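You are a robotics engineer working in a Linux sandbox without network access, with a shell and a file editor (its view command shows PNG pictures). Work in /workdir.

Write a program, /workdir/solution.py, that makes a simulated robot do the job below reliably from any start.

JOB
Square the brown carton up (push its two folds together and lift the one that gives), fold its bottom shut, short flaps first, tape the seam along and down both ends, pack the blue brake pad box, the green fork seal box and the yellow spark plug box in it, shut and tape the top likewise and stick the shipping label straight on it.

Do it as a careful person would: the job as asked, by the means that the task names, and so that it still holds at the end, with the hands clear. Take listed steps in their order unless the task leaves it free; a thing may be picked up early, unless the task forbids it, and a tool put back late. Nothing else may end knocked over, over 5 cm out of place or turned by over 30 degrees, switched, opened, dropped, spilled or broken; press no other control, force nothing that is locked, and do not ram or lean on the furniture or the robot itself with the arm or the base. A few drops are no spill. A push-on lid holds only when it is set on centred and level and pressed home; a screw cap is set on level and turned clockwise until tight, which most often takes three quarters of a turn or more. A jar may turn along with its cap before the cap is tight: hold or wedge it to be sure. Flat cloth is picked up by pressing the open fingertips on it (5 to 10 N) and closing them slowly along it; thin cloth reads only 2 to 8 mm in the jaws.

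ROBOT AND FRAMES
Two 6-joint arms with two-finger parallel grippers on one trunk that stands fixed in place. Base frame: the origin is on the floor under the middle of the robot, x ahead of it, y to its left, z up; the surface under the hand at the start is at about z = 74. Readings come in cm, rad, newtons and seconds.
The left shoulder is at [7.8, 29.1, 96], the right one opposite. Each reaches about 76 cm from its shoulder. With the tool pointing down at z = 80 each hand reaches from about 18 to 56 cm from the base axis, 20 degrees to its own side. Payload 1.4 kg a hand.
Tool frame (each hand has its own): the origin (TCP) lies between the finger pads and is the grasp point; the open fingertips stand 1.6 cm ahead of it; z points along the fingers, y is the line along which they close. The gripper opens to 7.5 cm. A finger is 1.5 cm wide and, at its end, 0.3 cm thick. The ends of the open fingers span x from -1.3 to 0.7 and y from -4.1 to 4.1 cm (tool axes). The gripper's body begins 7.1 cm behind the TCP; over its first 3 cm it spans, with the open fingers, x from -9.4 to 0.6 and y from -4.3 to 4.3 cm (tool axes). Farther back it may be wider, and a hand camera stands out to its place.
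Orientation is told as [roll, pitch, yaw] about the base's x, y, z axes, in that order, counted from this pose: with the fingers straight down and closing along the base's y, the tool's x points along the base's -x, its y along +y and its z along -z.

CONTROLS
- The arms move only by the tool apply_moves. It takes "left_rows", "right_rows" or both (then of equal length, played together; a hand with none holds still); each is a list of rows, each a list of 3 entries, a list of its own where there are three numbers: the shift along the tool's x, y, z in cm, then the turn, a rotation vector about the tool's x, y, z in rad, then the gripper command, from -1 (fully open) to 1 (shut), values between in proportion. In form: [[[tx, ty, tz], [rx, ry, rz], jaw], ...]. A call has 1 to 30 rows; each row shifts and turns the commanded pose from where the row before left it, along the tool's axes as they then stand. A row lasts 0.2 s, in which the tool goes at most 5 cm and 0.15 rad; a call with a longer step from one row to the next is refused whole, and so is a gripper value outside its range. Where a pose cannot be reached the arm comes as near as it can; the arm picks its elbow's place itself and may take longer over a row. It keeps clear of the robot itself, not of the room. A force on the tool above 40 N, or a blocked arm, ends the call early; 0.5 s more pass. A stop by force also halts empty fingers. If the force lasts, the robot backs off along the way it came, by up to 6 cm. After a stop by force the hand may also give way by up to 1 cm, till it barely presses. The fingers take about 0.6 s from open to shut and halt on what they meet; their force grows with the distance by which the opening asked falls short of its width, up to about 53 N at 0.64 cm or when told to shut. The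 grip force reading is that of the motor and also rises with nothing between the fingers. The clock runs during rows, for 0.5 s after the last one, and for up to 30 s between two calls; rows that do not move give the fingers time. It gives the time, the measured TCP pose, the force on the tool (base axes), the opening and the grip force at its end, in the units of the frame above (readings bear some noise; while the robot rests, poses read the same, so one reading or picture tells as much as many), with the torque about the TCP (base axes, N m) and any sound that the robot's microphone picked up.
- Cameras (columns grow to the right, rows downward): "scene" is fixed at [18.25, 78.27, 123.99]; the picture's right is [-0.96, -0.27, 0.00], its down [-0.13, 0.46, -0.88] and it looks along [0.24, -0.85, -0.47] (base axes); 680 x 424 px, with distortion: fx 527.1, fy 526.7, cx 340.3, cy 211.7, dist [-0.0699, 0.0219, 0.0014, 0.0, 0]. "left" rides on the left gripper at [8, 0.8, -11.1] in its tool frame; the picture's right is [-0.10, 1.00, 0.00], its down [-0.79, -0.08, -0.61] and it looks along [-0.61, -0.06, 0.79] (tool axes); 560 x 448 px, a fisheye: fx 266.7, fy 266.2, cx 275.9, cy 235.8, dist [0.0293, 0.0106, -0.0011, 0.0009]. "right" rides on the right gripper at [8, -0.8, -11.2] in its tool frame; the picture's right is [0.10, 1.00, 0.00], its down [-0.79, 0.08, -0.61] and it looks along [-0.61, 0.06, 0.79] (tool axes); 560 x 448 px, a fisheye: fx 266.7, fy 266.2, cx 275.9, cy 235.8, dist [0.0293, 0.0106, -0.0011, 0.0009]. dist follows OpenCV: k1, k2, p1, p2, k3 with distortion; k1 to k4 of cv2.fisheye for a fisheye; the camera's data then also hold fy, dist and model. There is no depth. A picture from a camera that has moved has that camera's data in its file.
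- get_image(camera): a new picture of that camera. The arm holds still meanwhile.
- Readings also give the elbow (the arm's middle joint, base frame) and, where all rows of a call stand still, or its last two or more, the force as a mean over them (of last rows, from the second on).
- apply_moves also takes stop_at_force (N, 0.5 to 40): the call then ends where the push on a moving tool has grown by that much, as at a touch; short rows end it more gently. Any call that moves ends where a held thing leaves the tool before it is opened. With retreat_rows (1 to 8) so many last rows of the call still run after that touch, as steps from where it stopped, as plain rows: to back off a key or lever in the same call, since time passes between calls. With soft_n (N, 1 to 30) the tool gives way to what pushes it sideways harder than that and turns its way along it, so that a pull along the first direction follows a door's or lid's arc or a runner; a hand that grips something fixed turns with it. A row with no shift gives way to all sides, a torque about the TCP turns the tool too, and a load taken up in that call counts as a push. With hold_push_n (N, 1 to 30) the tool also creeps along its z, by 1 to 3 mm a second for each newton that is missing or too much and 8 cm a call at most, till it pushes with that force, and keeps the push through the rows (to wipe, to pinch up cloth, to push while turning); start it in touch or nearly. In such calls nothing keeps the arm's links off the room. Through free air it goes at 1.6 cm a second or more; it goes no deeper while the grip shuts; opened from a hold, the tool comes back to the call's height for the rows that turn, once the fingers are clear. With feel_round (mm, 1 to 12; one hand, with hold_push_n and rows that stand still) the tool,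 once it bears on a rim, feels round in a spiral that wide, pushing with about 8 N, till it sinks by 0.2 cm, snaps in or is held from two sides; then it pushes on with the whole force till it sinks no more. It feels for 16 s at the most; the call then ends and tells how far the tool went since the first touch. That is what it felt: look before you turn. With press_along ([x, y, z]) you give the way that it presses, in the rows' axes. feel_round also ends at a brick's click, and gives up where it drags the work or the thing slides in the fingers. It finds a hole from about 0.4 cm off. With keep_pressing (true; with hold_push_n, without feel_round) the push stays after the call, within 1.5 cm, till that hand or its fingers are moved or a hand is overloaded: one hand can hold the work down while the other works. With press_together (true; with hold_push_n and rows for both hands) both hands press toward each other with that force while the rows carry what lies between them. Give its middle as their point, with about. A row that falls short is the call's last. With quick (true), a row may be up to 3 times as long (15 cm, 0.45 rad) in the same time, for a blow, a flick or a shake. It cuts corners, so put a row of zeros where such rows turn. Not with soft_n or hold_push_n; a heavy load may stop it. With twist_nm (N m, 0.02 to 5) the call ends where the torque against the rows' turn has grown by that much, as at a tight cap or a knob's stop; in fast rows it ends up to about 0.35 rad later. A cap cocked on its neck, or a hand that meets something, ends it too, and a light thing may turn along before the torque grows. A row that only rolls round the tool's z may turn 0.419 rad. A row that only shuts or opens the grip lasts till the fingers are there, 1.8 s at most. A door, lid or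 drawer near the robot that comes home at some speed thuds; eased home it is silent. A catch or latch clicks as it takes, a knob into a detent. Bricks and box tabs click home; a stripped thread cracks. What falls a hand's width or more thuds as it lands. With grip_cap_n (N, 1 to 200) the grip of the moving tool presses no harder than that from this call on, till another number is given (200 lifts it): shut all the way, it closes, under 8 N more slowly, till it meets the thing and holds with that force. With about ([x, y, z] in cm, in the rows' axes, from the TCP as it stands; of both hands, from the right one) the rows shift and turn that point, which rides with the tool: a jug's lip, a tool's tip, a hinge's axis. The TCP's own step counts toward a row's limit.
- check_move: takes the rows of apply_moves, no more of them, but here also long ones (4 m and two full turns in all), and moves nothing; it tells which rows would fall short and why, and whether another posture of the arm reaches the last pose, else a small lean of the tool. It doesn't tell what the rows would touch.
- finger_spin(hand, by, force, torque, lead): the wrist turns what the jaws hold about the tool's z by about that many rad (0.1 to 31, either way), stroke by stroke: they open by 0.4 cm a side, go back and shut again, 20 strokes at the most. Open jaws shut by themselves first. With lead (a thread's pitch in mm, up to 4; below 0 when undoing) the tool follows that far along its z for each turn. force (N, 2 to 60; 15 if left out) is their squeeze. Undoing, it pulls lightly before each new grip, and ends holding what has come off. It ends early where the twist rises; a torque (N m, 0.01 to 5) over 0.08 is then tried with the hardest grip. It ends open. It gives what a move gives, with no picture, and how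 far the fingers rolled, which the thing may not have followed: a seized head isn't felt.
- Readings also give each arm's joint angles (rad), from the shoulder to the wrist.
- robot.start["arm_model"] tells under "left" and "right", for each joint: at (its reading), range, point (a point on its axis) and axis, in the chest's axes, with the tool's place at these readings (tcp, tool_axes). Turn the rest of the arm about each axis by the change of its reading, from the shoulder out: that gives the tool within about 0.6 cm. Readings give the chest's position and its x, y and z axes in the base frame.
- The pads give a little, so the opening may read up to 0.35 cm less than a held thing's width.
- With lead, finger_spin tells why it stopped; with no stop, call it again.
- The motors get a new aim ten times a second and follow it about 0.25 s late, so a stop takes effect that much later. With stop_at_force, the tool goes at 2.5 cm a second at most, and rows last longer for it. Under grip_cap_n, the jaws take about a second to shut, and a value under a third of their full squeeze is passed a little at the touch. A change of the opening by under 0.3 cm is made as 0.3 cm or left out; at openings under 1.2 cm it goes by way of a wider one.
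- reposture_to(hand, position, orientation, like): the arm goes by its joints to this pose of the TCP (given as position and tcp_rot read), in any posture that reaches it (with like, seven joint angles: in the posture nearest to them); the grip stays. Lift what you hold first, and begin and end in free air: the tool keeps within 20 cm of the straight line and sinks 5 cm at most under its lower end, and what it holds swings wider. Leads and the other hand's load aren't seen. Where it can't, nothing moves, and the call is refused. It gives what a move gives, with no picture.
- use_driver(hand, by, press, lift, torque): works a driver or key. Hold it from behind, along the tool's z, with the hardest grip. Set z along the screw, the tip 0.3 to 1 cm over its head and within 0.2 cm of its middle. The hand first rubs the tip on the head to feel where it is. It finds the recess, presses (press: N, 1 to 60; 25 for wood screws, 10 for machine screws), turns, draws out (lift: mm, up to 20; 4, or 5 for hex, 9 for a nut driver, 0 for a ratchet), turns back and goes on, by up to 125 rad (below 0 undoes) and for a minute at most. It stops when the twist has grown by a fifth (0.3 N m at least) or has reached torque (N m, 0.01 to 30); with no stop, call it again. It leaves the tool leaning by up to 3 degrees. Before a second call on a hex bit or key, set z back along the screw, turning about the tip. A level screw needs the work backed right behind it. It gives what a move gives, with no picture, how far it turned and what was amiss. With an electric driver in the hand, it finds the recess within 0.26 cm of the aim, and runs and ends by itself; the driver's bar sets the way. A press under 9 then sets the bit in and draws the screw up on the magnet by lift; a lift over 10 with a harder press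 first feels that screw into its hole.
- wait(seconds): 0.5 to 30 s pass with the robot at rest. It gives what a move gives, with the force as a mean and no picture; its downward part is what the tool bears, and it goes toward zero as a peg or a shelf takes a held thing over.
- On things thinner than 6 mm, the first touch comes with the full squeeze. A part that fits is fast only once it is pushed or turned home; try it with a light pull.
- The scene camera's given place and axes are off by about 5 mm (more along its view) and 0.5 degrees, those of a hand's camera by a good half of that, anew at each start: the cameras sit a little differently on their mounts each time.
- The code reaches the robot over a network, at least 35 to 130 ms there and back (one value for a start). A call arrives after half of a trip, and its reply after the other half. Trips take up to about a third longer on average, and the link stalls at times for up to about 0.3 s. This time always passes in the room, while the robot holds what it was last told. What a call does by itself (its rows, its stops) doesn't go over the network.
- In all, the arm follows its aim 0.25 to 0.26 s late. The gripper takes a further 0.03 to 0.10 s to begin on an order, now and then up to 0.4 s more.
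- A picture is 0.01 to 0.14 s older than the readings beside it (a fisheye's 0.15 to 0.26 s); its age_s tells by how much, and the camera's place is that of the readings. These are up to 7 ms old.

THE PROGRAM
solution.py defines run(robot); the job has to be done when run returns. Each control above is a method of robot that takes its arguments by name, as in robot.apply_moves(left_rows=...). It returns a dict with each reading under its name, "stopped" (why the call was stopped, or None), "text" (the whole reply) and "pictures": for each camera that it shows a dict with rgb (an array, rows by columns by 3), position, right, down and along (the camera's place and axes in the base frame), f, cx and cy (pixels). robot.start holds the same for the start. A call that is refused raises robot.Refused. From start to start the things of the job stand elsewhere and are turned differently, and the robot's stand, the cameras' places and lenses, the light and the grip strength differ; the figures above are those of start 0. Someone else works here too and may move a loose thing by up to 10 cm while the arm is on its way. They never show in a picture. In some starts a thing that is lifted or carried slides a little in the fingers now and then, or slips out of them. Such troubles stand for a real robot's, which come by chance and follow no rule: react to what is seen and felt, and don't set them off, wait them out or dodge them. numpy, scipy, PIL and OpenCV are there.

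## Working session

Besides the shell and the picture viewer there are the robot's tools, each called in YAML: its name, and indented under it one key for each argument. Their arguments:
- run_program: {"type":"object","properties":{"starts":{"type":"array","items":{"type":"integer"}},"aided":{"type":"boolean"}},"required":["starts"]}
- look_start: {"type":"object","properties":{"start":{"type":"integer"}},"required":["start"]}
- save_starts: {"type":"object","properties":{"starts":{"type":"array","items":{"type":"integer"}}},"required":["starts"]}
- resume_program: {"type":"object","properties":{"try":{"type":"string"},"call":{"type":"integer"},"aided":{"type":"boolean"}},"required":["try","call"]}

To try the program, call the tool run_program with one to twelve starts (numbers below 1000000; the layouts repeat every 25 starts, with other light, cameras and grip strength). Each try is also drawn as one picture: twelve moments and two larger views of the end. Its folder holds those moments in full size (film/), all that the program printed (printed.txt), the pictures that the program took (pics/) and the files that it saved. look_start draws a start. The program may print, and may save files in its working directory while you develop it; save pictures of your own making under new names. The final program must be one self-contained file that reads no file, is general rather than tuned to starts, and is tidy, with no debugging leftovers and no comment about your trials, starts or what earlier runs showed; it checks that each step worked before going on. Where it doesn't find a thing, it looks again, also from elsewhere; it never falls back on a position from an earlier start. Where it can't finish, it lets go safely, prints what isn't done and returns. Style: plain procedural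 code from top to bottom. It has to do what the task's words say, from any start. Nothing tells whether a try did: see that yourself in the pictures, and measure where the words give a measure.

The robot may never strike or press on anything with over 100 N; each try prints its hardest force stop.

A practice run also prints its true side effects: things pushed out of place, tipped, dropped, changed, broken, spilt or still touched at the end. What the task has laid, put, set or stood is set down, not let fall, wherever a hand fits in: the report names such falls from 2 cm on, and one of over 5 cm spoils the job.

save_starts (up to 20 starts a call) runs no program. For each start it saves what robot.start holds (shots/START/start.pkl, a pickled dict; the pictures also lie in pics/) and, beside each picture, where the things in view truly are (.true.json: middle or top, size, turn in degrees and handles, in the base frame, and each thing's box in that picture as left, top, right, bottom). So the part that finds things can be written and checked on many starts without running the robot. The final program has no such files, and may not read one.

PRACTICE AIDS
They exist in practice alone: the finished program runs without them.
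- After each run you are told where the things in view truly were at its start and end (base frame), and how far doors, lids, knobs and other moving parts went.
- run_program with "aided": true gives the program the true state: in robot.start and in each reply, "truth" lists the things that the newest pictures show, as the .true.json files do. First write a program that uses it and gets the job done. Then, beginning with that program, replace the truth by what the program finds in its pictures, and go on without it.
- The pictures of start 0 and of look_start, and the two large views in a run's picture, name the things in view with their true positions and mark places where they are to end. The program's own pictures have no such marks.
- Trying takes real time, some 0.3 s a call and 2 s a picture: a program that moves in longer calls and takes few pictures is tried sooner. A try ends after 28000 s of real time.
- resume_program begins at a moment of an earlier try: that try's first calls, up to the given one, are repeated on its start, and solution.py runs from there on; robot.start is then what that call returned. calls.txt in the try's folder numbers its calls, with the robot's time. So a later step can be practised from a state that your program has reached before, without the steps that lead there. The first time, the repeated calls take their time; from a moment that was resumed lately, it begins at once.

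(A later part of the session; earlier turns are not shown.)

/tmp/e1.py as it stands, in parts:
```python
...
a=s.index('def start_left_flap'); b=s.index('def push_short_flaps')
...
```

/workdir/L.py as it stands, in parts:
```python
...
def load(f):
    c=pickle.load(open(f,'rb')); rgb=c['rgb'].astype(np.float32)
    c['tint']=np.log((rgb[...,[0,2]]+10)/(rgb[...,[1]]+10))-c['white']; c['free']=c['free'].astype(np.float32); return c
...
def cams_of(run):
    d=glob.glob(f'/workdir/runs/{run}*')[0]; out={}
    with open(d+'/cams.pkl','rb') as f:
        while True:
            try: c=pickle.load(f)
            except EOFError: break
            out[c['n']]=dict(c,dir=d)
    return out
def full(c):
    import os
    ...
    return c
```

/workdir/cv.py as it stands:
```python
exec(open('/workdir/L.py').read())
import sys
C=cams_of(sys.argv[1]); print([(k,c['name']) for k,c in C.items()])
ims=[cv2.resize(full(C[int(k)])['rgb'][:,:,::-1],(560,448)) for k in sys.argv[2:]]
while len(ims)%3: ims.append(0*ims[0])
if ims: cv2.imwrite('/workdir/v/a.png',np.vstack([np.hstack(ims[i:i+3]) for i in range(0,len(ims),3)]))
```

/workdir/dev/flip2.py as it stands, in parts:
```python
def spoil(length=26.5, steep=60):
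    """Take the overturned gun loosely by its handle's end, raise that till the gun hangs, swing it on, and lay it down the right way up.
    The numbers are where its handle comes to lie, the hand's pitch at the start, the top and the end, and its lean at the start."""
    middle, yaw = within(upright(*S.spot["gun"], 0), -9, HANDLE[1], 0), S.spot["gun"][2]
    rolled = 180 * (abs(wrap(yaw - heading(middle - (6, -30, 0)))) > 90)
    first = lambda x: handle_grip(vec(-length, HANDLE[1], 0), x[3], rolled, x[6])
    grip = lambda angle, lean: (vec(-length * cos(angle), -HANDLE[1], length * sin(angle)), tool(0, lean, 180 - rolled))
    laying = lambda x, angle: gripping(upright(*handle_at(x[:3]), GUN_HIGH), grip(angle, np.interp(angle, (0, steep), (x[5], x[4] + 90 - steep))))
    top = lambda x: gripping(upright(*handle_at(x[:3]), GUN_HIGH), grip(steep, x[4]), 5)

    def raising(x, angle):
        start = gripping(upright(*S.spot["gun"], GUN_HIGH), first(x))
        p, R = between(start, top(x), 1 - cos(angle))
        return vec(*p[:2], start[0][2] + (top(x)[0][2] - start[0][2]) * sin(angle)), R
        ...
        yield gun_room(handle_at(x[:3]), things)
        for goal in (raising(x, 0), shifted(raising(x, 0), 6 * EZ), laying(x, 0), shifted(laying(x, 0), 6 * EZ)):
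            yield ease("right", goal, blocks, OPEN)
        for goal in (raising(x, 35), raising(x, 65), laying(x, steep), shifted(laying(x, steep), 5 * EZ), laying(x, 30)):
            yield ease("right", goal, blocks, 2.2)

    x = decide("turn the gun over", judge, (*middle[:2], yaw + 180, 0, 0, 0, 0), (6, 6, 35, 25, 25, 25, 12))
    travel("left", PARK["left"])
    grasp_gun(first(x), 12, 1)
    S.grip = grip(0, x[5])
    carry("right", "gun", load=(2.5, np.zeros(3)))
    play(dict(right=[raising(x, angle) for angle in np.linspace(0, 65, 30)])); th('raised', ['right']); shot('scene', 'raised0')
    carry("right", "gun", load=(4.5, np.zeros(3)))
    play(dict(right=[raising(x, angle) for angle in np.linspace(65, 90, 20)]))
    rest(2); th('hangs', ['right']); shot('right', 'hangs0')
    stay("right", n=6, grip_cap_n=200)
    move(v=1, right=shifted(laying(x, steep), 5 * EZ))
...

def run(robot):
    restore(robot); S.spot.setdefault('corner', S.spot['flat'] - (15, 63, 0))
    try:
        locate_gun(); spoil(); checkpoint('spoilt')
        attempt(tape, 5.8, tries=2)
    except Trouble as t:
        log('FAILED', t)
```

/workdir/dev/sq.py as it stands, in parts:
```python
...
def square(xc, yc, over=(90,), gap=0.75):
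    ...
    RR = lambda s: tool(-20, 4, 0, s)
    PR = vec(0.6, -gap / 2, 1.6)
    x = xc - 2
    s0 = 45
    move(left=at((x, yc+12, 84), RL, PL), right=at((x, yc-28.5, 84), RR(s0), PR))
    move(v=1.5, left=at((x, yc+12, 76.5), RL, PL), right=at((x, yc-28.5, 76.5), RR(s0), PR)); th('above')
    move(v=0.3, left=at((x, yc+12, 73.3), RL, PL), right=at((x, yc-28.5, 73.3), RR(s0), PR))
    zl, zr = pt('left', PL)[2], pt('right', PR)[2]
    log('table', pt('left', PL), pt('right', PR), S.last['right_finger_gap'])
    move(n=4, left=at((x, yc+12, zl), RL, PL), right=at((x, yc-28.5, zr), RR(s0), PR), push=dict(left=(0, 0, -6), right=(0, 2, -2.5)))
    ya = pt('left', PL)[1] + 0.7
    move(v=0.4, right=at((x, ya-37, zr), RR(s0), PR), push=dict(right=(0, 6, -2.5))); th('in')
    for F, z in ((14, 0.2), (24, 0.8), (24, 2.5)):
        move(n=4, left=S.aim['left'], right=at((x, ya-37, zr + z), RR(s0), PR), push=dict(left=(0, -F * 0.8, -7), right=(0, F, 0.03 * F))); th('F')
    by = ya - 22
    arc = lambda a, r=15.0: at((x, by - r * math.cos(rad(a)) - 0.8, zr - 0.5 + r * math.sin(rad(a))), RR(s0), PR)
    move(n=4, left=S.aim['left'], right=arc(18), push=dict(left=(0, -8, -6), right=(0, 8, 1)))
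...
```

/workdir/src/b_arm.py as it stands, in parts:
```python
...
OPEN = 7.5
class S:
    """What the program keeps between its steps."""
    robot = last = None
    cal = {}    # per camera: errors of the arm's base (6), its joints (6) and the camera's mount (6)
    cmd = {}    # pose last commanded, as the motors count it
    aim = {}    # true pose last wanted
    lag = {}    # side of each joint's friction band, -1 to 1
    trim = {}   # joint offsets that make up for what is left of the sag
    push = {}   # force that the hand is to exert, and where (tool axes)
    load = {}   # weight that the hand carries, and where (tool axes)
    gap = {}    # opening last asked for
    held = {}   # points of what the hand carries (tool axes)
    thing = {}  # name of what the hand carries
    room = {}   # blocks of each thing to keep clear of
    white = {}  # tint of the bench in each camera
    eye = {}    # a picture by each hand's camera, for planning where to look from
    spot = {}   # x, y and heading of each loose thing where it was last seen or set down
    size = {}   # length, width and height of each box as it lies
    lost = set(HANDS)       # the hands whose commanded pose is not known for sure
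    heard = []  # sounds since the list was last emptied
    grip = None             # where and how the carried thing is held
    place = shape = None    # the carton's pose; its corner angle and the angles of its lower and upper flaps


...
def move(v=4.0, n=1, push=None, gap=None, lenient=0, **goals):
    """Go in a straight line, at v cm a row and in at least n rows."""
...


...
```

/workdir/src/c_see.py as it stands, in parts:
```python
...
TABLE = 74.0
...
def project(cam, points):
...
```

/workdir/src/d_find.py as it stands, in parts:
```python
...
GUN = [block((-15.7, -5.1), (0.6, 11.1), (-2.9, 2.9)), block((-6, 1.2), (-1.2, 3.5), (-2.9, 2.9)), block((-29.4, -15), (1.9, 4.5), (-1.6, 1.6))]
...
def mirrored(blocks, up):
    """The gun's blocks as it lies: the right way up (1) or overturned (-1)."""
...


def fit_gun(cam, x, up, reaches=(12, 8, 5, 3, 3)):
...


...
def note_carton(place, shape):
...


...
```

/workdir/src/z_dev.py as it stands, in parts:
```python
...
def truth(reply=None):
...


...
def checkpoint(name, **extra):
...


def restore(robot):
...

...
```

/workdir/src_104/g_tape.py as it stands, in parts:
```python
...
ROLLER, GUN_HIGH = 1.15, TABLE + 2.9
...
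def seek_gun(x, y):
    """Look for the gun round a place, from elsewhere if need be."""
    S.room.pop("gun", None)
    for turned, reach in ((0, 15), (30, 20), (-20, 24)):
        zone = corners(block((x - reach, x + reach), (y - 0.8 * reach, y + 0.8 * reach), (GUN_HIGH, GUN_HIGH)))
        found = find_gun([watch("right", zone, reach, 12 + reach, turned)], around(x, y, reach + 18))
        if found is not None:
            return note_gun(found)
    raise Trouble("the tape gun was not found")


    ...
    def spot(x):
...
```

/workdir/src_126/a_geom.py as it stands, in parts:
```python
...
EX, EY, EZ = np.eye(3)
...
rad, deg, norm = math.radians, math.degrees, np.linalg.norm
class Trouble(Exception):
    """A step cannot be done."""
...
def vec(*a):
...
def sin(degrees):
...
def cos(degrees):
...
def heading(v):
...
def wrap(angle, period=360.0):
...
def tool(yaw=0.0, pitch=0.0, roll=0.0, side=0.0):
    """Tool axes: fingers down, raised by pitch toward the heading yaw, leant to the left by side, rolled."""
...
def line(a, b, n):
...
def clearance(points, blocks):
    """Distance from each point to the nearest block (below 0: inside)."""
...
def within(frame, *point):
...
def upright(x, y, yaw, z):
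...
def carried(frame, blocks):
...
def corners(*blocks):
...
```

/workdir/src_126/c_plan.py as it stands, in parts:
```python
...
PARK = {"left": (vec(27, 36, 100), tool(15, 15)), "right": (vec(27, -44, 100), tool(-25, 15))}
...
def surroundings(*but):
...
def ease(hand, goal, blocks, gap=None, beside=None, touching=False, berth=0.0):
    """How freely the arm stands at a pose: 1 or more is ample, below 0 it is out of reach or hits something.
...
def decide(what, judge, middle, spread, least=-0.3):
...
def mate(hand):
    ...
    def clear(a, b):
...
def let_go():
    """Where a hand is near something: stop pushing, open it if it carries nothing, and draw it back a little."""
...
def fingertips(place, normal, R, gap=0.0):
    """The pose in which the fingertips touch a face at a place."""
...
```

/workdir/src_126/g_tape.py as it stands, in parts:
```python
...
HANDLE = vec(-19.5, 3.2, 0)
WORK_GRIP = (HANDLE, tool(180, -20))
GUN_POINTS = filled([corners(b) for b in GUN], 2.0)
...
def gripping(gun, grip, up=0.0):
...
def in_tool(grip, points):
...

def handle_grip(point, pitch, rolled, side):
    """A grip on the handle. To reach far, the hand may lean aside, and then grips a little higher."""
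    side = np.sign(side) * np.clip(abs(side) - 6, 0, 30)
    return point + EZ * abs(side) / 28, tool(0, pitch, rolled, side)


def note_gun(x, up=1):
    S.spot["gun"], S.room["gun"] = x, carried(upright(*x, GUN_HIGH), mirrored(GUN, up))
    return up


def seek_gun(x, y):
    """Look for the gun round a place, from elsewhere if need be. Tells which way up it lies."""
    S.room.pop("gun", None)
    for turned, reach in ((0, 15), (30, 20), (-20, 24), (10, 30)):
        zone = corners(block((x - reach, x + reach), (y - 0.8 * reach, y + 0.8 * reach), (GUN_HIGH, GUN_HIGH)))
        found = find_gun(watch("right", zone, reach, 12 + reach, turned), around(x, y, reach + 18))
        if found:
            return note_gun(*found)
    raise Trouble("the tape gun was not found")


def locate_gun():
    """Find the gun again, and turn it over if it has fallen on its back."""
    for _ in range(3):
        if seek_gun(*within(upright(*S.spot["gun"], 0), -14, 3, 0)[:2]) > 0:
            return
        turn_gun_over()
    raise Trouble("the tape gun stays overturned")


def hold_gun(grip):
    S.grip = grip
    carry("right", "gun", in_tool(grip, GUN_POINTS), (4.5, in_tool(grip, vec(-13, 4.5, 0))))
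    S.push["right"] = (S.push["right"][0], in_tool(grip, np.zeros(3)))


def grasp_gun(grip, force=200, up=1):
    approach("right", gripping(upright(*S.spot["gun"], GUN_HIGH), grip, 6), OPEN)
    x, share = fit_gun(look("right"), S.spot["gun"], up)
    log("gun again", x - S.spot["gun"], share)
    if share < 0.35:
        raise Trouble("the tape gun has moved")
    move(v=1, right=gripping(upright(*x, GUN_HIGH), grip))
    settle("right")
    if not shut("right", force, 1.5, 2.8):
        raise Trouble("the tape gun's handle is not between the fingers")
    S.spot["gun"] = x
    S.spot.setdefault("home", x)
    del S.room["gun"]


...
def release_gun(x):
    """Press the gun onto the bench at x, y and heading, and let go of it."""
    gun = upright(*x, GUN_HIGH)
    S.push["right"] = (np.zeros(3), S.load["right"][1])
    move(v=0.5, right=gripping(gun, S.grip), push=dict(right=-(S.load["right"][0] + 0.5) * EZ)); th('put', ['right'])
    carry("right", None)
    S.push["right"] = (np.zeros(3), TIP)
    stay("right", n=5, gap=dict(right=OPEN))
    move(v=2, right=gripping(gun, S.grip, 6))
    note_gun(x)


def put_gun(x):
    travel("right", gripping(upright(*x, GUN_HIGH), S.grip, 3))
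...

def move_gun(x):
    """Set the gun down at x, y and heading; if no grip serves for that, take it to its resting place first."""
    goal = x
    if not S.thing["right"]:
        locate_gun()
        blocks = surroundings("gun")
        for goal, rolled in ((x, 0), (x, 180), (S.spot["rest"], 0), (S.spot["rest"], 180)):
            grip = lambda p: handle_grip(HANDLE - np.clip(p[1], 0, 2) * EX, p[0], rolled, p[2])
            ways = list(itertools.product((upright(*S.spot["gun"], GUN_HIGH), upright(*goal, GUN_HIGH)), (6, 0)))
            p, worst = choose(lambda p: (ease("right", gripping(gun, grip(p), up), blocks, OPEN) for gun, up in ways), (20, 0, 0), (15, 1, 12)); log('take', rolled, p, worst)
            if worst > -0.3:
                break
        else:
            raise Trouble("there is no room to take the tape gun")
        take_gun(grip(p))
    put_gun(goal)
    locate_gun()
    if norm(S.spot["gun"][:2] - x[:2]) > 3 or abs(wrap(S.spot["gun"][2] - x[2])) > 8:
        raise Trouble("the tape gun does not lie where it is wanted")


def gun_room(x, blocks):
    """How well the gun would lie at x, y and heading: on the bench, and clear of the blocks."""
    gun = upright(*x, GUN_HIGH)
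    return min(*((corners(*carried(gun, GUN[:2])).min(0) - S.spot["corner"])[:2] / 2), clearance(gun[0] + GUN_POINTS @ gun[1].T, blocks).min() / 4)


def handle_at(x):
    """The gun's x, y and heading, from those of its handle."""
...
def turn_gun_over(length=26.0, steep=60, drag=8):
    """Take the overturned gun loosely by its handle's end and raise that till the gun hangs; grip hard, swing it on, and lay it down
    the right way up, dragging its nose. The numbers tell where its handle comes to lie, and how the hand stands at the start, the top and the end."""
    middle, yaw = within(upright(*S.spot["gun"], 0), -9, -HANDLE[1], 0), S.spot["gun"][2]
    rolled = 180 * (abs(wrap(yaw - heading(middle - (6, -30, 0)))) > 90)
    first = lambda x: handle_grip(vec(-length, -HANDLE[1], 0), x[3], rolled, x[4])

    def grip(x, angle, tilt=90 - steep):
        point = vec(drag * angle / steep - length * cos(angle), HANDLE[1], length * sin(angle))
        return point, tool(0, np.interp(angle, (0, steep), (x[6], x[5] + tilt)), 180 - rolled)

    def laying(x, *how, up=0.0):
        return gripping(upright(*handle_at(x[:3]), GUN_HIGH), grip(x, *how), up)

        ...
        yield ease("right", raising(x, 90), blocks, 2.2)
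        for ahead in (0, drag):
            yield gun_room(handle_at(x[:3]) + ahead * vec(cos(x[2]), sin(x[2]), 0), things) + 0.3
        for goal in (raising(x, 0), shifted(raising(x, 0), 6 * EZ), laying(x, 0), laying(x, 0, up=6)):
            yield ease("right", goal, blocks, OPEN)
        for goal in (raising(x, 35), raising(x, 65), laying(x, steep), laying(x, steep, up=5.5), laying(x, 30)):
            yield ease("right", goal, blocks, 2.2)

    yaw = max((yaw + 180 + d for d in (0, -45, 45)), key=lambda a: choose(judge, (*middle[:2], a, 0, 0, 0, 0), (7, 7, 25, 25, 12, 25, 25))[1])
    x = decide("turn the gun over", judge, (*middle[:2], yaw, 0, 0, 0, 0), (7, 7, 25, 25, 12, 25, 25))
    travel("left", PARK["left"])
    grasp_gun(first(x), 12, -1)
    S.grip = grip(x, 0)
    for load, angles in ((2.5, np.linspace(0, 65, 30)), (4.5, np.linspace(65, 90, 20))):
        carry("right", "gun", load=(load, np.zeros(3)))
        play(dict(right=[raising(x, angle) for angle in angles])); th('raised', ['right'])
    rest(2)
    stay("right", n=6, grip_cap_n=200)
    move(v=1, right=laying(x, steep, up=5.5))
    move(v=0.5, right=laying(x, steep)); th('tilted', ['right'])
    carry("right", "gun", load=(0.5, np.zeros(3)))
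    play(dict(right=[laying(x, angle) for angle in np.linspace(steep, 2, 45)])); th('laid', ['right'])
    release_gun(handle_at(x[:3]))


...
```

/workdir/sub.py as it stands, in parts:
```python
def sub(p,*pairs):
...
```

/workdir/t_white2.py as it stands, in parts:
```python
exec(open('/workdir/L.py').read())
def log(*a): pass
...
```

```bash
cd /workdir; cp -r src src_128; cat > /tmp/ed.py <<'EOF'
from sub import sub
sub('src/g_tape.py',
('''def handle_grip(point, pitch, rolled, side):
    """A grip on the handle. To reach far, the hand may lean aside, and then grips a little higher."""
    side = np.sign(side) * np.clip(abs(side) - 6, 0, 30)
    return point + EZ * abs(side) / 28, tool(0, pitch, rolled, side)


def note_gun(x, up=1):
    S.spot["gun"], S.room["gun"] = x, carried(upright(*x, GUN_HIGH), mirrored(GUN, up))
    return up
''','''def handle_grip(along, pitch, rolled, side):
    """A grip on the handle, this far along the gun. To reach far, the hand may lean aside, and then grips a little higher."""
    side = np.sign(side) * np.clip(abs(side) - 6, 0, 30)
    return vec(along, HANDLE[1] * S.up, abs(side) / 28), tool(0, pitch, rolled, side)


def note_gun(x, up):
    S.spot["gun"], S.up, S.room["gun"] = x, up, carried(upright(*x, GUN_HIGH), mirrored(GUN, up))
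'''),
('''from elsewhere if need be. Tells which way up it lies."""''','''from elsewhere if need be."""'''),
('''    for _ in range(3):
        if seek_gun(*within(upright(*S.spot["gun"], 0), -14, 3, 0)[:2]) > 0:
            return
''','''    for _ in range(5):
        seek_gun(*within(upright(*S.spot["gun"], 0), -14, 3 * S.up, 0)[:2])
        if S.up > 0:
            return
'''),
('''in_tool(grip, GUN_POINTS), (4.5, in_tool(grip, vec(-13, 4.5, 0))))''','''in_tool(grip, GUN_POINTS * (1, S.up, 1)), (4.5, in_tool(grip, vec(-13, 4.5 * S.up, 0))))'''),
('def grasp_gun(grip, force=200, up=1):','def grasp_gun(grip, force=200):'),
('S.spot["gun"], up)\n','S.spot["gun"], S.up)\n'),
('''    note_gun(x)


def put_gun''','''    note_gun(x, S.up)


def put_gun'''),
('''def move_gun(x):
    """Set the gun down at x, y and heading; if no grip serves for that, take it to its resting place first."""
    goal = x
    if not S.thing["right"]:
        locate_gun()
        blocks = surroundings("gun")
        for goal, rolled in ((x, 0), (x, 180), (S.spot["rest"], 0), (S.spot["rest"], 180)):
            grip = lambda p: handle_grip(HANDLE - np.clip(p[1], 0, 2) * EX, p[0], rolled, p[2])
            ways = list(itertools.product((upright(*S.spot["gun"], GUN_HIGH), upright(*goal, GUN_HIGH)), (6, 0)))
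            p, worst = choose(lambda p: (ease("right", gripping(gun, grip(p), up), blocks, OPEN) for gun, up in ways), (20, 0, 0), (15, 1, 12)); log('take', rolled, p, worst)
            if worst > -0.3:
                break
        else:
            raise Trouble("there is no room to take the tape gun")
        take_gun(grip(p))
    put_gun(goal)
    locate_gun()
''','''def drag_gun(far=10):
    """Bear on the gun with both fingertips and drag it nearer."""
    top, blocks = within(upright(*S.spot["gun"], GUN_HIGH), -10.4, 4.5 * S.up, 2.6), surroundings("gun")
    shift = lambda x: far * vec(cos(x[2]), sin(x[2]), 0)
    pose_at = lambda x, t, high=0: fingertips(top + t * shift(x) + high * EZ, EZ, tool(x[0], x[1]), 2)

    def judge(x):
        yield gun_room(S.spot["gun"] + shift(x), surroundings("gun", "table"), S.up) + 0.5
        for t, high in itertools.product((0, 1), (0, 4)):
            yield ease("right", pose_at(x, t, high), blocks, 2, mate("right"))

    away = heading(top - (6, -30, 0))
    x = decide("drag the tape gun nearer", judge, (away, 25, away + 180), (15, 15, 25))
    approach("right", pose_at(x, 0, 4), 2)
    move(v=0.5, right=pose_at(x, 0), push=dict(right=-12 * EZ), lenient=2); th('pressed', ['right'])
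    move(v=0.5, right=pose_at(x, 1), lenient=2); th('dragged', ['right'])
    note_gun(S.spot["gun"] + shift(x), S.up)
    let_go()


def shift_gun(*goals):
    """Carry the gun to the first of these places for which a grip serves; if none does, drag it nearer."""
    blocks = surroundings("gun")
    for goal, rolled in itertools.product(goals, (0, 180)):
        grip = lambda p: handle_grip(HANDLE[0] - np.clip(p[1], 0, 2), p[0], rolled, p[2])
        ways = list(itertools.product((upright(*S.spot["gun"], GUN_HIGH), upright(*goal, GUN_HIGH)), (6, 0)))
        p, worst = choose(lambda p: (ease("right", gripping(gun, grip(p), up), blocks, OPEN) for gun, up in ways), (20, 0, 0), (15, 1, 12)); log('take', rolled, p, worst)
        if worst > -0.3:
            take_gun(grip(p))
            return put_gun(goal)
    drag_gun()


def move_gun(x):
    """Set the gun down at x, y and heading, if need be by way of its resting place."""
    if S.thing["right"]:
        put_gun(x)
    else:
        locate_gun()
        shift_gun(x, S.spot["rest"])
    locate_gun()
'''),
('''def gun_room(x, blocks):''','''def gun_room(x, blocks, up=1):'''),
('''    return min(*((corners(*carried(gun, GUN[:2])).min(0) - S.spot["corner"])[:2] / 2), clearance(gun[0] + GUN_POINTS @ gun[1].T, blocks).min() / 4)''',
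'''    inside = corners(*carried(gun, mirrored(GUN[:2], up))).min(0) - S.spot["corner"]
    return min(*(inside[:2] / 2), clearance(gun[0] + GUN_POINTS * (1, up, 1) @ gun[1].T, blocks).min() / 4)'''),
('handle_grip(vec(-length, -HANDLE[1], 0), x[3], rolled, x[4])','handle_grip(-length, x[3], rolled, x[4])'),
('''    yaw = max((yaw + 180 + d for d in (0, -45, 45)), key=lambda a: choose(judge, (*middle[:2], a, 0, 0, 0, 0), (7, 7, 25, 25, 12, 25, 25))[1])
    x = decide("turn the gun over", judge, (*middle[:2], yaw, 0, 0, 0, 0), (7, 7, 25, 25, 12, 25, 25))
    travel("left", PARK["left"])
    grasp_gun(first(x), 12, -1)
''','''    x, worst = max((choose(judge, (*middle[:2], yaw + d, 0, 0, 0, 0), (7, 7, 25, 25, 12, 25, 25)) for d in (180, 135, 225)), key=lambda f: f[1]); log('turn over', x, worst)
    travel("left", PARK["left"])
    if worst < -0.3:
        return shift_gun(vec(*within(upright(*S.spot["rest"], 0), 0, 2 * HANDLE[1], 0)[:2], S.spot["rest"][2]))
    grasp_gun(first(x), 12)
'''),
('''    release_gun(handle_at(x[:3]))''','''    S.up = 1
    release_gun(handle_at(x[:3]))'''),
)
sub('src/b_arm.py',('''    grip = None             # where and how the carried thing is held
''','''    grip = None             # where and how the carried thing is held
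    up = 1                  # whether the tape gun lies the right way up (1) or overturned (-1)
'''))
EOF
PYTHONPATH=. python3 /tmp/ed.py; grep -n "note_gun\|handle_grip\|seek_gun\|grasp_gun" src/*.py | grep -v "^src/g_tape"; 
cat > /tmp/mc.py <<'EOF'
exec(open('/workdir/L.py').read())
import sys, time
def log(*a): pass
def th(*a): pass
runs=sorted(glob.glob('/workdir/runs/128_*/ck_folded.pkl'))
rng=np.random.default_rng(int(sys.argv[1]))
class Done(Exception): pass
ev=[]
def travel(*a,**k): pass
approach=move=let_go=travel
def grasp_gun(*a):
    raise Done
def take_gun(g): pass
def put_gun(x): ev.append('put'); note_gun(x,S.up)
_drag=drag_gun
def drag_gun(): ev.append('drag'); _drag()
_choose=choose
last=[]
def choose(*a,**k):
    r=_choose(*a,**k); last.append(r); return r
t0=time.time()
while time.time()-t0<500:
    f=runs[rng.integers(len(runs))]; n,st,_=pickle.load(open(f,'rb'))
    for k,v in st.items(): setattr(S,k,v)
    S.last={'left_finger_gap':7.5,'right_finger_gap':7.5}; S.aim['left']=PARK['left']
    note_carton(upright(*S.spot['work'],TABLE),S.shape)
    while True:
        up=rng.choice([1,-1]); c=vec(rng.uniform(36,62),rng.uniform(-72,-42)); yaw=rng.uniform(0,360)
        x=vec(*within(upright(*c,yaw,0),11,-5*up,0)[:2],yaw)
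        if gun_room(x,surroundings('gun','table'),up)>0.3: break
    note_gun(x,up); ev.clear(); res='no'
    try:
        for k in range(5):
            if S.up<0:
                try: turn_gun_over()
                except Done:
                    xx=max(last[-3:],key=lambda f:f[1])[0]; ev.append('turn'); note_gun(handle_at(xx[:3]),1)
            elif min(ease("right", gripping(upright(*S.spot["gun"], GUN_HIGH), WORK_GRIP, u), surroundings("gun"), OPEN) for u in (0, 6)) < -0.3:
                shift_gun(S.spot['rest'])
            else: res='ok'; break
    except Trouble as t: res=str(t)
    print(f[18:26],up,c.round(),round(yaw),ev,res,flush=True)
EOF
(python3 /tmp/mc.py 1 > /tmp/mc1.txt 2>&1 &) ; python3 /tmp/mc.py 2 > /tmp/mc2.txt 2>&1; sleep 20; cat /tmp/mc1.txt /tmp/mc2.txt | sed 's/.*\[\(.*\)\] /\1 /' | sort | uniq -c; grep -hv " ok$" /tmp/mc1.txt /tmp/mc2.txt | head -30
```

```text
src/y_run.py:16:    attempt(seek_gun, x + 3, y - 39)
     25  ok
      2 'drag' ok
      1 'drag', 'drag' ok
      1 'drag', 'drag', 'drag', 'drag', 'put' no
      1 'drag', 'drag', 'drag', 'put' ok
      7 'drag', 'drag', 'put' ok
      1 'drag', 'drag', 'turn' ok
      2 'drag', 'drag', 'turn', 'put' ok
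     16 'drag', 'put' ok
      6 'drag', 'turn' ok
     11 'drag', 'turn', 'put' ok
    154 'put' ok
     15 'put', 'turn', 'put' ok
     28 'turn' ok
      1 'turn', 'drag', 'put' ok
    140 'turn', 'put' ok
start404 1 [ 61. -67.] 221 ['drag', 'drag', 'drag', 'drag', 'put'] no
```

```bash
cd /workdir; cat > /tmp/ed.py <<'EOF'
from sub import sub
sub('src/g_tape.py',
('''    if S.thing["right"]:
        put_gun(x)
    else:
        locate_gun()
        shift_gun(x, S.spot["rest"])
    locate_gun()
    if norm(S.spot["gun"][:2] - x[:2]) > 3 or abs(wrap(S.spot["gun"][2] - x[2])) > 8:
        raise Trouble("the tape gun does not lie where it is wanted")
''','''    if not S.thing["right"]:
        locate_gun()
    for _ in range(4):
        if S.thing["right"]:
            put_gun(x)
        else:
            shift_gun(x, S.spot["rest"])
        locate_gun()
        if norm(S.spot["gun"][:2] - x[:2]) < 3 and abs(wrap(S.spot["gun"][2] - x[2])) < 8:
            return
    raise Trouble("the tape gun does not lie where it is wanted")
'''))
sub('dev/flip2.py',('handle_grip(vec(-length, HANDLE[1], 0), x[3]','handle_grip(-length, x[3]'),('grasp_gun(first(x), 12, 1)','grasp_gun(first(x), 12)'),('    release_gun(handle_at(x[:3]))','    S.up = -1\n    release_gun(handle_at(x[:3]))'))
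s=open('dev/flip2.py').read()
s=s[:s.index('def run(robot)')]+'''
def gl(tag):
    log(tag, S.spot['gun'], S.up, [(t['centre'], t['yaw'], t['tilt']) for k, t in truth().items() if 'gun' in k or 'tape' in k][:2])

def run(robot):
    restore(robot)
    try:
        locate_gun(); gl('a'); drag_gun(); gl('b'); seek_gun(*within(upright(*S.spot["gun"], 0), -14, 3 * S.up, 0)[:2]); gl('c')
        move_gun(S.spot['rest']); gl('d')
        spoil(); seek_gun(*within(upright(*S.spot["gun"], 0), -14, 3 * S.up, 0)[:2]); gl('e'); checkpoint('spoilt')
        drag_gun(); gl('f'); seek_gun(*within(upright(*S.spot["gun"], 0), -14, 3 * S.up, 0)[:2]); gl('g')
        shift_gun(vec(*within(upright(*S.spot["rest"], 0), 0, 2 * HANDLE[1], 0)[:2], S.spot["rest"][2])); gl('h')
        move_gun(S.spot['rest']); gl('i')
    except Trouble as t:
        log('FAILED', t)
'''
open('dev/drag.py','w').write(s)
EOF
PYTHONPATH=. python3 /tmp/ed.py; ./mk.sh -c runs/128_start414/ck_ready.pkl dev/drag.py
```

```text
resume at call 97
```

resume_program:
  try: "128_start414"
  call: 97
  aided: true

```text
start 414: the program ran to its end; ended at 372 s after 105 calls; force stops 0; side effects: pc gun on the floor; picture: runs/132_start414/film.png
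truly, at the start (base frame, cm): brown carton middle [52.3, -20.9, 74.2], turned -93.0 degrees; blue brake pad box middle [51.0, 21.0, 75.8], turned -7.0 degrees; brown carton inside top [47.9, -20.7, 81.8], turned -93.0 degrees; green fork seal box middle [48.8, 6.3, 75.7], turned -8.0 degrees; yellow spark plug box middle [50.4, 13.5, 75.7], turned -6.0 degrees; shipping label middle [65.0, 8.0, 81.5], turned -86.0 degrees; brown carton left bottom flap middle [44.0, -16.9, 74.8], turned to 0.0 degrees (shut 90.0, open 0.0); brown carton front bottom flap middle [43.4, -20.4, 74.2], turned to 0.0 degrees (shut 90.0, open 0.0); brown carton left wall middle [52.5, -17.4, 74.8], turned to 2.0 degrees (shut 90.0, open 0.0); brown carton back bottom flap middle [42.6, -35.4, 75.1], turned to 0.0 degrees (shut 90.0, open 0.0); brown carton back wall middle [51.5, -35.9, 75.1], turned to 178.0 degrees (shut 90.0, open 0.0); brown carton left top flap middle [61.0, -17.8, 74.8], turned to 0.0 degrees (shut 90.0, open 0.0); brown carton front top flap middle [61.2, -21.4, 74.2], turned to 0.0 degrees (shut 90.0, open 0.0); orange spares tray middle [50.0, 13.6, 74.7], turned -97.0 degrees; brown carton back top flap middle [60.4, -36.3, 75.1], turned to 0.0 degrees (shut 90.0, open 0.0)
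truly, at the end (base frame, cm): brown carton middle [52.3, -20.9, 74.2], turned -93.0 degrees; blue brake pad box middle [51.0, 21.0, 75.8], turned -7.0 degrees; brown carton inside top [47.9, -20.7, 81.8], turned -93.0 degrees; green fork seal box middle [48.8, 6.3, 75.7], turned -8.0 degrees; yellow spark plug box middle [50.4, 13.5, 75.7], turned -6.0 degrees; shipping label middle [65.0, 8.0, 81.5], turned -86.0 degrees; brown carton right bottom flap middle [42.8, -38.9, 74.4], turned to -0.0 degrees (shut 90.0, open 0.0); orange spares tray middle [50.0, 13.6, 74.7], turned -97.0 degrees; brown carton back bottom flap middle [42.6, -35.4, 75.1], turned to 0.4 degrees (shut 90.0, open 0.0)
truly, parts that move: brown carton left bottom flap turns from 90 (shut) to 0 (open) degrees: 0 at the start, 0 to 0 on the way, 0 at the end; brown carton front bottom flap turns from 90 (shut) to 0 (open) degrees: 0 at the start, 0 to 0 on the way, 0 at the end; brown carton left wall turns from 90 (shut) to 0 (open) degrees: 2 at the start, 2 to 2 on the way, 2 at the end; brown carton back bottom flap turns from 90 (shut) to 0 (open) degrees: 0 at the start, 0 to 0.4 on the way, 0.4 at the end; brown carton back wall turns from 90 (shut) to 0 (open) degrees: 178 at the start, 178 to 178 on the way, 178 at the end; brown carton left top flap turns from 90 (shut) to 0 (open) degrees: 0 at the start, 0 to 0 on the way, 0 at the end; brown carton front top flap turns from 90 (shut) to 0 (open) degrees: 0 at the start, 0 to 0 on the way, 0 at the end; brown carton back top flap turns from 90 (shut) to 0 (open) degrees: 0 at the start, 0 to 0 on the way, 0 at the end
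```

```bash
cd /workdir; cut -c1-200 runs/132_start414/log.txt | head -50
```

```text
gun 1 [ 59.22 -66.54  19.5 ] 0.83 0.71 0.97
a [ 59.22 -66.54  19.5 ] 1 [([43.9, -67.1, 76.9], 19.0, 0)]
decide drag the tape gun nearer [-40.38  24.92 103.56] 0.99
pressed#105 [52.3, -20.9, 74.2] -93.0 0 lw=2 R[ 47.2 -65.2  80. ] e[-1.2  1.   0.2] F[-1  0 20] g2.0 d7.8/9
dragged#106 [52.3, -20.9, 74.2] -93.0 0 lw=2 R[ 46.6 -58.6  80.2] e[ 0.5 -2.1  0.3] F[ 2 -5  8] g2.0 d6.9/12
b [ 56.88 -56.82  19.5 ] 1 [([44.5, -61.4, 76.9], 24.0, 0)]
gun 1 [ 59.78 -59.41  24.26] 0.68 0.8 0.95
c [ 59.78 -59.41  24.26] 1 [([44.5, -61.4, 76.9], 24.0, 0)]
gun 1 [ 59.74 -59.35  24.54] 0.81 0.77 0.96
take 0 [29.92  0.01  0.12] 1.0
gun again [0.04 0.06 0.29] 0.7377049180327869
gun    #124 [52.3, -20.9, 74.2] -93.0 0 lw=2 R[ 41.7 -64.2  78.5] e[ 0.  -0.  -0.2] F[ 1 -1 -6] g2.2 d4.2/6
put    #129 [52.3, -20.9, 74.2] -93.0 0 lw=2 R[ 40.7 -69.7  75.4] e[-0.1  0.1 -0.2] F[ 1 -2  5] g2.2 d2.2/2
gun 1 [ 59.08 -66.65  18.89] 0.79 0.77 0.96
d [ 59.08 -66.65  18.89] 1 [([43.8, -67.1, 76.9], 18.0, 0)]
decide turn the gun over [ 47.54 -56.49 256.17  44.44  42.98   3.46   3.95] 0.1
gun again [-0.15 -0.07  0.02] 0.725
raised #147 [52.3, -20.9, 74.2] -93.0 0 rw=2 R[ 37.  -65.4  99.7] e[-0.1  0.6 -1. ] F[ 4 -3 -2] g2.2 d2.9/5
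hangs  #150 [52.3, -20.9, 74.2] -93.0 0 rw=2 R[ 40.  -61.7 103.2] e[ 0.4  0.2 -0.4] F[ 5 -1 -3] g2.2 d3.8/7
tilted #154 [52.3, -20.9, 74.2] -93.0 0  R[ 39.9 -62.4  98.7] e[ 0.4  0.  -0.5] F[-1  2 -3] g2.2 d2.3/8
laid   #157 [52.3, -20.9, 74.2] -93.0 0 lw=2 R[ 43.6 -48.8  77. ] e[ 0.6 -0.7  0.8] F[0 0 2] g2.2 d1.4/3
put    #158 [52.3, -20.9, 74.6] -93.0 2 lw=2 R[ 43.5 -48.5  75.9] e[ 0.5 -0.5  0.6] F[1 2 8] g2.2 d2.2/4
gun 1 [ 50.9  -30.15  77.13] 0.68 0.45 0.0
gun -1 [ 44.66 -28.73  77.12] 0.68 0.74 0.99
e [ 44.66 -28.73  77.12] -1 [([38.8, -60.2, 76.9], -103.0, 180)]
checkpoint spoilt call 163
decide drag the tape gun nearer [-13.58  24.85 115.87] 0.5
pressed#166 [52.3, -20.9, 74.2] -93.0 0 lw=2 R[ 42.8 -39.1  76.1] e[-4.6  0.9 -3.8] F[0 0 1] g2.1 d0.9/1
dragged#167 [52.3, -20.9, 74.2] -93.0 0 lw=2 R[ 38.7 -30.8  76.7] e[-4.3  0.2 -3.1] F[ 4  0 -2] g2.1 d0.6/2
f [ 40.3  -19.73  77.12] -1 [([38.8, -60.2, 76.9], -103.0, 180)]
gun 1 [ 20.2  -40.59 173.21] 0.4 0.04 0.0
gun -1 [ 19.67 -46.78 172.09] 0.4 0.12 0.21
gun 1 [ 51.05 -29.67  76.9 ] 0.66 0.46 0.0
gun -1 [ 44.83 -28.22  76.87] 0.66 0.78 0.99
g [ 44.83 -28.22  76.87] -1 [([38.8, -60.2, 76.9], -103.0, 180)]
take 0 [ 13.89  -0.   -11.92] 1.0
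gun again [-0.02 -0.19  0.66] 0.45652173913043476
gun    #183 [52.3, -20.9, 74.2] -93.0 0 lw=2 R[ 44.4 -46.2  78.6] e[0.4 1.5 0. ] F[ 0 -1 -5] g2.2 d3.4/5
put    #188 [52.3, -20.9, 74.2] -93.0 0 rw=2 R[ 39.8 -69.6  74.4] e[-0.7  0.4 -1.2] F[-2  2  1] g2.2 d1.5/4
   !! 189 ['0.2/1', '0.8/1'] heard: thud, thud
h [ 57.25 -60.63  19.34] -1 []
gun 1 [ 39.73 -67.26  55.  ] 0.35 0.0 0.0
gun -1 [  13.58 -104.61 -125.  ] 0.35 0.0 0.17
gun 1 [ 97.04 -68.29  10.  ] 0.34 0.0 0.0
gun -1 [ 95.93 -61.99  10.  ] 0.34 0.0 0.0
gun 1 [ 15.37 -86.65  77.38] 0.38 0.27 0.0
gun -1 [   5.51 -131.12 -102.23] 0.38 0.38 0.34
gun 1 [ 55.69 -87.9  145.  ] 0.34 0.0 0.0
gun -1 [ 52.02 -93.14 145.  ] 0.34 0.0 0.23
FAILED the tape gun was not found
```

View /workdir/runs/132_start414/film.png

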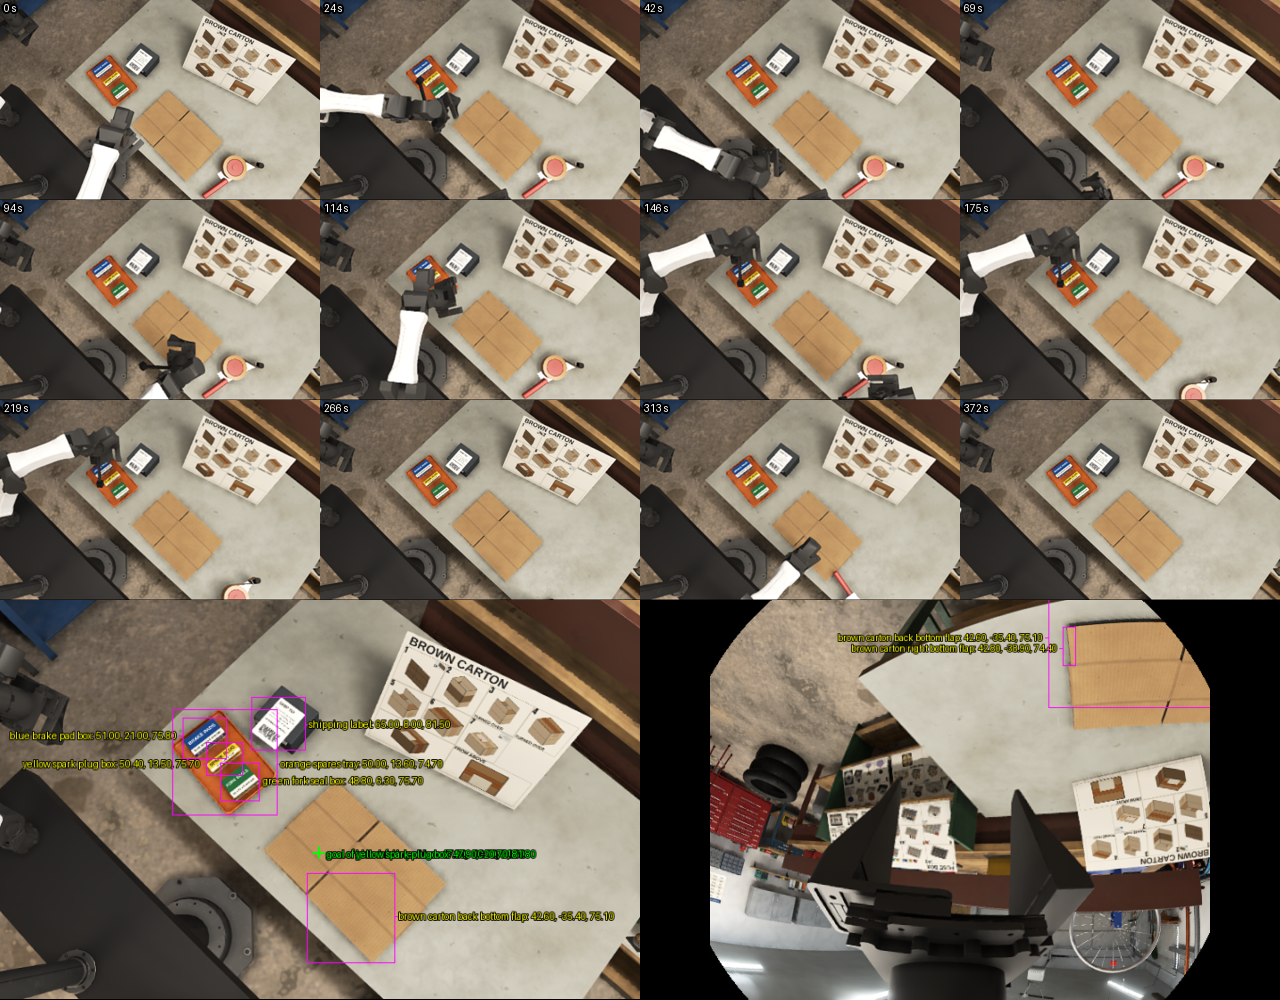

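```bash
cd /workdir; python3 cv.py 132_start414 | cut -c1-400; python3 cv.py 132_start414 163 176 >/dev/null 2>&1 || echo no; sed -n 108,125p src/d_find.py; grep -n "def hued" -A8 src/c_see.py
```

```text
[(100, 'right'), (111, 'right'), (114, 'right'), (119, 'right'), (134, 'right'), (140, 'right'), (148, 'scene'), (151, 'right'), (155, 'right'), (163, 'right'), (172, 'right'), (175, 'right'), (177, 'right'), (193, 'right'), (196, 'right'), (199, 'right'), (202, 'right')]
no

def cardboard(cam):
    """1 where the picture shows the carton or tape."""
    a, b = cv2.GaussianBlur(cam["tint"], (0, 0), 1.0).transpose(2, 0, 1)
    hue, strength = np.degrees(np.arctan2(b, a)), np.hypot(a, b)
    ends = np.minimum(hue + 74, np.interp(strength, (0.45, 0.6), (-36, -46)) - hue)
    return np.float32(np.clip(ends / 8 + 0.5, 0, 1) * np.clip((strength - 0.1) / 0.2, 0, 1))


def note_carton(place, shape):
    S.place, S.shape, S.room["carton"] = place, shape, panels(place, *shape)


def with_flaps(shape, angles):
    return shape[0], shape[1], tuple(angles.get(k, a) for k, a in enumerate(shape[2]))


def floppy(shape):
138:def hued(cam, hue, width=22):
139-    """1 where the picture has a strong colour of this hue."""
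140-    a, b = cam["tint"][..., 0], cam["tint"][..., 1]
141-    off = np.abs(wrap(np.degrees(np.arctan2(b, a)) - hue))
142-    return (np.clip((width - off) / 10 + 0.5, 0, 1) * np.clip((np.hypot(a, b) - 0.15) / 0.25, 0, 1)).astype(np.float32)
143-
144-
145-def edge_samples(blocks, step):
146-    """Points on the blocks' edges: block number, place in half sizes, and the axis that the edge runs along."""
```

```bash
cd /workdir; python3 cv.py 128_start414 | cut -c1-900; cat > /tmp/v.py <<'EOF'
exec(open('/workdir/L.py').read())
C=cams_of('132_start414'); D=cams_of('128_start414')
ks=[k for k,c in D.items() if k>416 and c['name']=='right'][:3]; print(ks)
ims=[full(C[163])['rgb'],full(C[175])['rgb'],full(C[177])['rgb']]+[full(D[k])['rgb'] for k in ks]
ims=[i[:,:,::-1] for i in ims]
cv2.imwrite('v/a.png',np.vstack([np.hstack(ims[:3]),np.hstack(ims[3:6])]))
EOF
python3 /tmp/v.py
```

```text
[(4, 'scene'), (7, 'left'), (10, 'left'), (13, 'left'), (16, 'left'), (19, 'left'), (22, 'left'), (25, 'left'), (28, 'left'), (31, 'left'), (34, 'left'), (38, 'right'), (41, 'right'), (44, 'right'), (47, 'right'), (50, 'right'), (54, 'right'), (57, 'right'), (60, 'right'), (64, 'right'), (67, 'right'), (71, 'left'), (74, 'left'), (77, 'left'), (80, 'right'), (83, 'right'), (86, 'right'), (97, 'right'), (101, 'scene'), (102, 'left'), (103, 'right'), (112, 'scene'), (113, 'left'), (114, 'right'), (144, 'scene'), (145, 'left'), (146, 'right'), (150, 'scene'), (151, 'left'), (152, 'right'), (159, 'scene'), (160, 'left'), (161, 'right'), (167, 'scene'), (168, 'left'), (169, 'right'), (172, 'scene'), (173, 'left'), (174, 'right'), (183, 'scene'), (184, 'left'), (185, 'right'), (189, 'scene'), (190, 'left'), (191, 'right'), (198, 'scene'), (199, 'left'), (200, 'right'), (221, 'scene'), (222, 'l
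[424, 427, 435]
```

View /workdir/v/a.png

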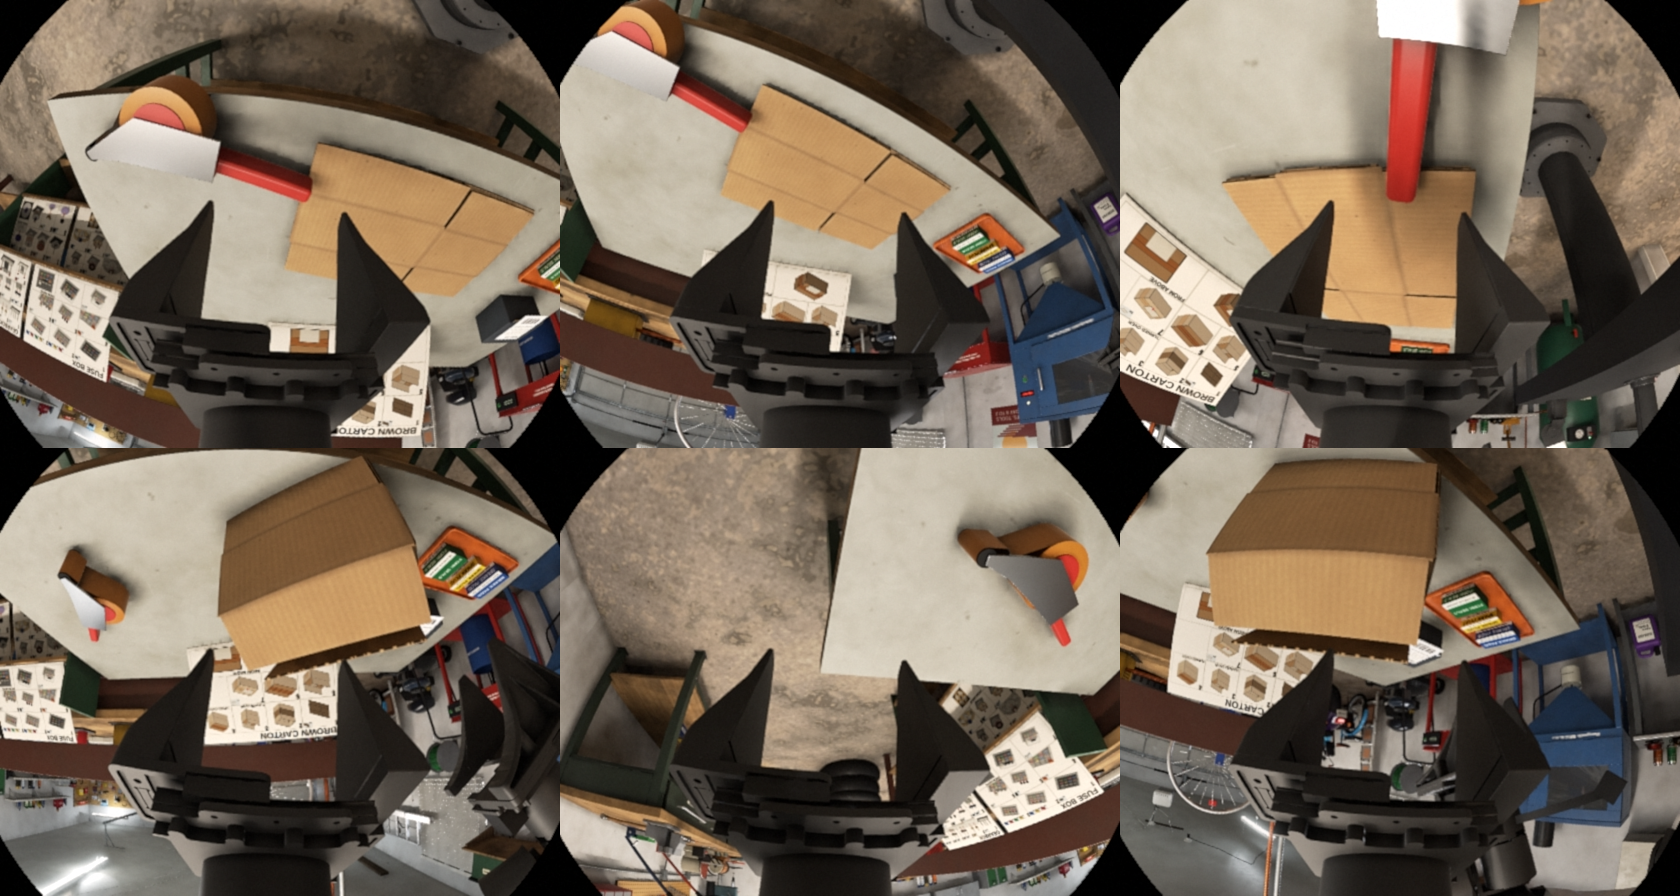

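```bash
cd /workdir; cat > /tmp/v.py <<'EOF'
exec(open('/workdir/L.py').read())
C=cams_of('132_start414'); D=cams_of('128_start414')
ims=[]
for c,x in ((C[163],(40.2,-75.3,-103)),(C[175],(40.2,-75.3,-103)),(D[427],(46.65,-60.03,154.4)),(D[424],(46.65,-60.03,154.4))):
    c=full(c); x,sh=fit_gun(c,vec(*x),-1); print(x,sh)
    g=upright(*x,GUN_HIGH+2.5)
    U,V=np.meshgrid(np.arange(-31,5,0.05),np.arange(4,-14,-0.05))
    P=g[0]+np.stack([U,V,0*U],-1).reshape(-1,3)@g[1].T
    px=project(c,P).reshape(*U.shape,2).astype(np.float32)
    im=cv2.remap(c['rgb'][:,:,::-1].copy(),px[...,0],px[...,1],cv2.INTER_LINEAR)
    for u in range(-30,5,5): cv2.line(im,(int((u+31)*20),0),(int((u+31)*20),400),(0,200,0),1); cv2.putText(im,str(u),(int((u+31)*20),12),0,0.4,(0,0,0))
    for v in range(-10,5,5): cv2.line(im,(0,int((4-v)*20)),(800,int((4-v)*20)),(0,200,0),1); cv2.putText(im,str(v),(0,int((4-v)*20)),0,0.4,(0,0,0))
    ims.append(im)
cv2.imwrite('v/a.png',np.vstack([np.hstack(ims[:2]),np.hstack(ims[2:])]))
EOF
python3 /tmp/v.py; grep -n "def vantage" -A40 src/c_see.py | head -60
```

```text
[  40.65  -75.   -102.86] 0.7391304347826086
[  40.63  -74.71 -102.92] 0.782608695652174
[ 46.57 -60.25 154.94] 0.5
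[ 46.6  -59.12 153.97] 0.3695652173913043
108:def vantage(hand, points, back, high, turned=0.0):
109-    """A free pose from which the hand's camera sees the points: about this far back from them toward the shoulder,
110-    or turned from that way, and this high over them."""
111-    eye, middle = S.eye[hand], np.mean(points, axis=0)
112-    blocks, beside = surroundings(), mate(hand)
113-    yaw = heading(middle - (6, 30 * side_of(hand), 0)) + turned
114-    pose_at = lambda x: at(middle + rot(EZ, yaw) @ x[3:], tool(*x[:3]), eye["mount"][0])
115-
116-    def judge(x):
117-        cam = placed(eye, S.cal[hand], pose_at(x))
118-        yield 4 * np.mean(np.clip(sample(eye["room"], project(cam, points)) / 15, 0, 1)) - 3
119-        yield 4 * ease(hand, pose_at(x), blocks, OPEN, beside) - 4.6
120-
121-    return pose_at(choose(judge, (yaw, deg(math.atan2(back, high)) - 15, 0, -back, 0, high), (25, 15, 35, 4, 4, 3), 300, 0.3)[0])
122-
123-
124-def watch(hand, points, *how):
125-    """Go to a vantage and take a picture."""
126-    travel(hand, vantage(hand, points, *how), OPEN)
127-    stay(hand, n=1)
128-    return look(hand)
129-
130-
131-def likeness(cam, colour):
132-    """1 where the picture has this colour, falling to 0 at the bench's grey and as far off in any other way."""
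133-    d = cam["tint"] - np.float32(colour)
134-    way = unit(colour).astype(np.float32)
135-    return np.clip(1 - np.hypot(d @ way, 1.5 * (d @ (way[::-1] * np.float32((1, -1))))) / norm(colour), 0, 0.8).astype(np.float32) / 0.8
136-
137-
138-def hued(cam, hue, width=22):
139-    """1 where the picture has a strong colour of this hue."""
140-    a, b = cam["tint"][..., 0], cam["tint"][..., 1]
141-    off = np.abs(wrap(np.degrees(np.arctan2(b, a)) - hue))
142-    return (np.clip((width - off) / 10 + 0.5, 0, 1) * np.clip((np.hypot(a, b) - 0.15) / 0.25, 0, 1)).astype(np.float32)
143-
144-
145-def edge_samples(blocks, step):
146-    """Points on the blocks' edges: block number, place in half sizes, and the axis that the edge runs along."""
147-    out = []
148-    for k, (_, _, s) in enumerate(blocks):
```

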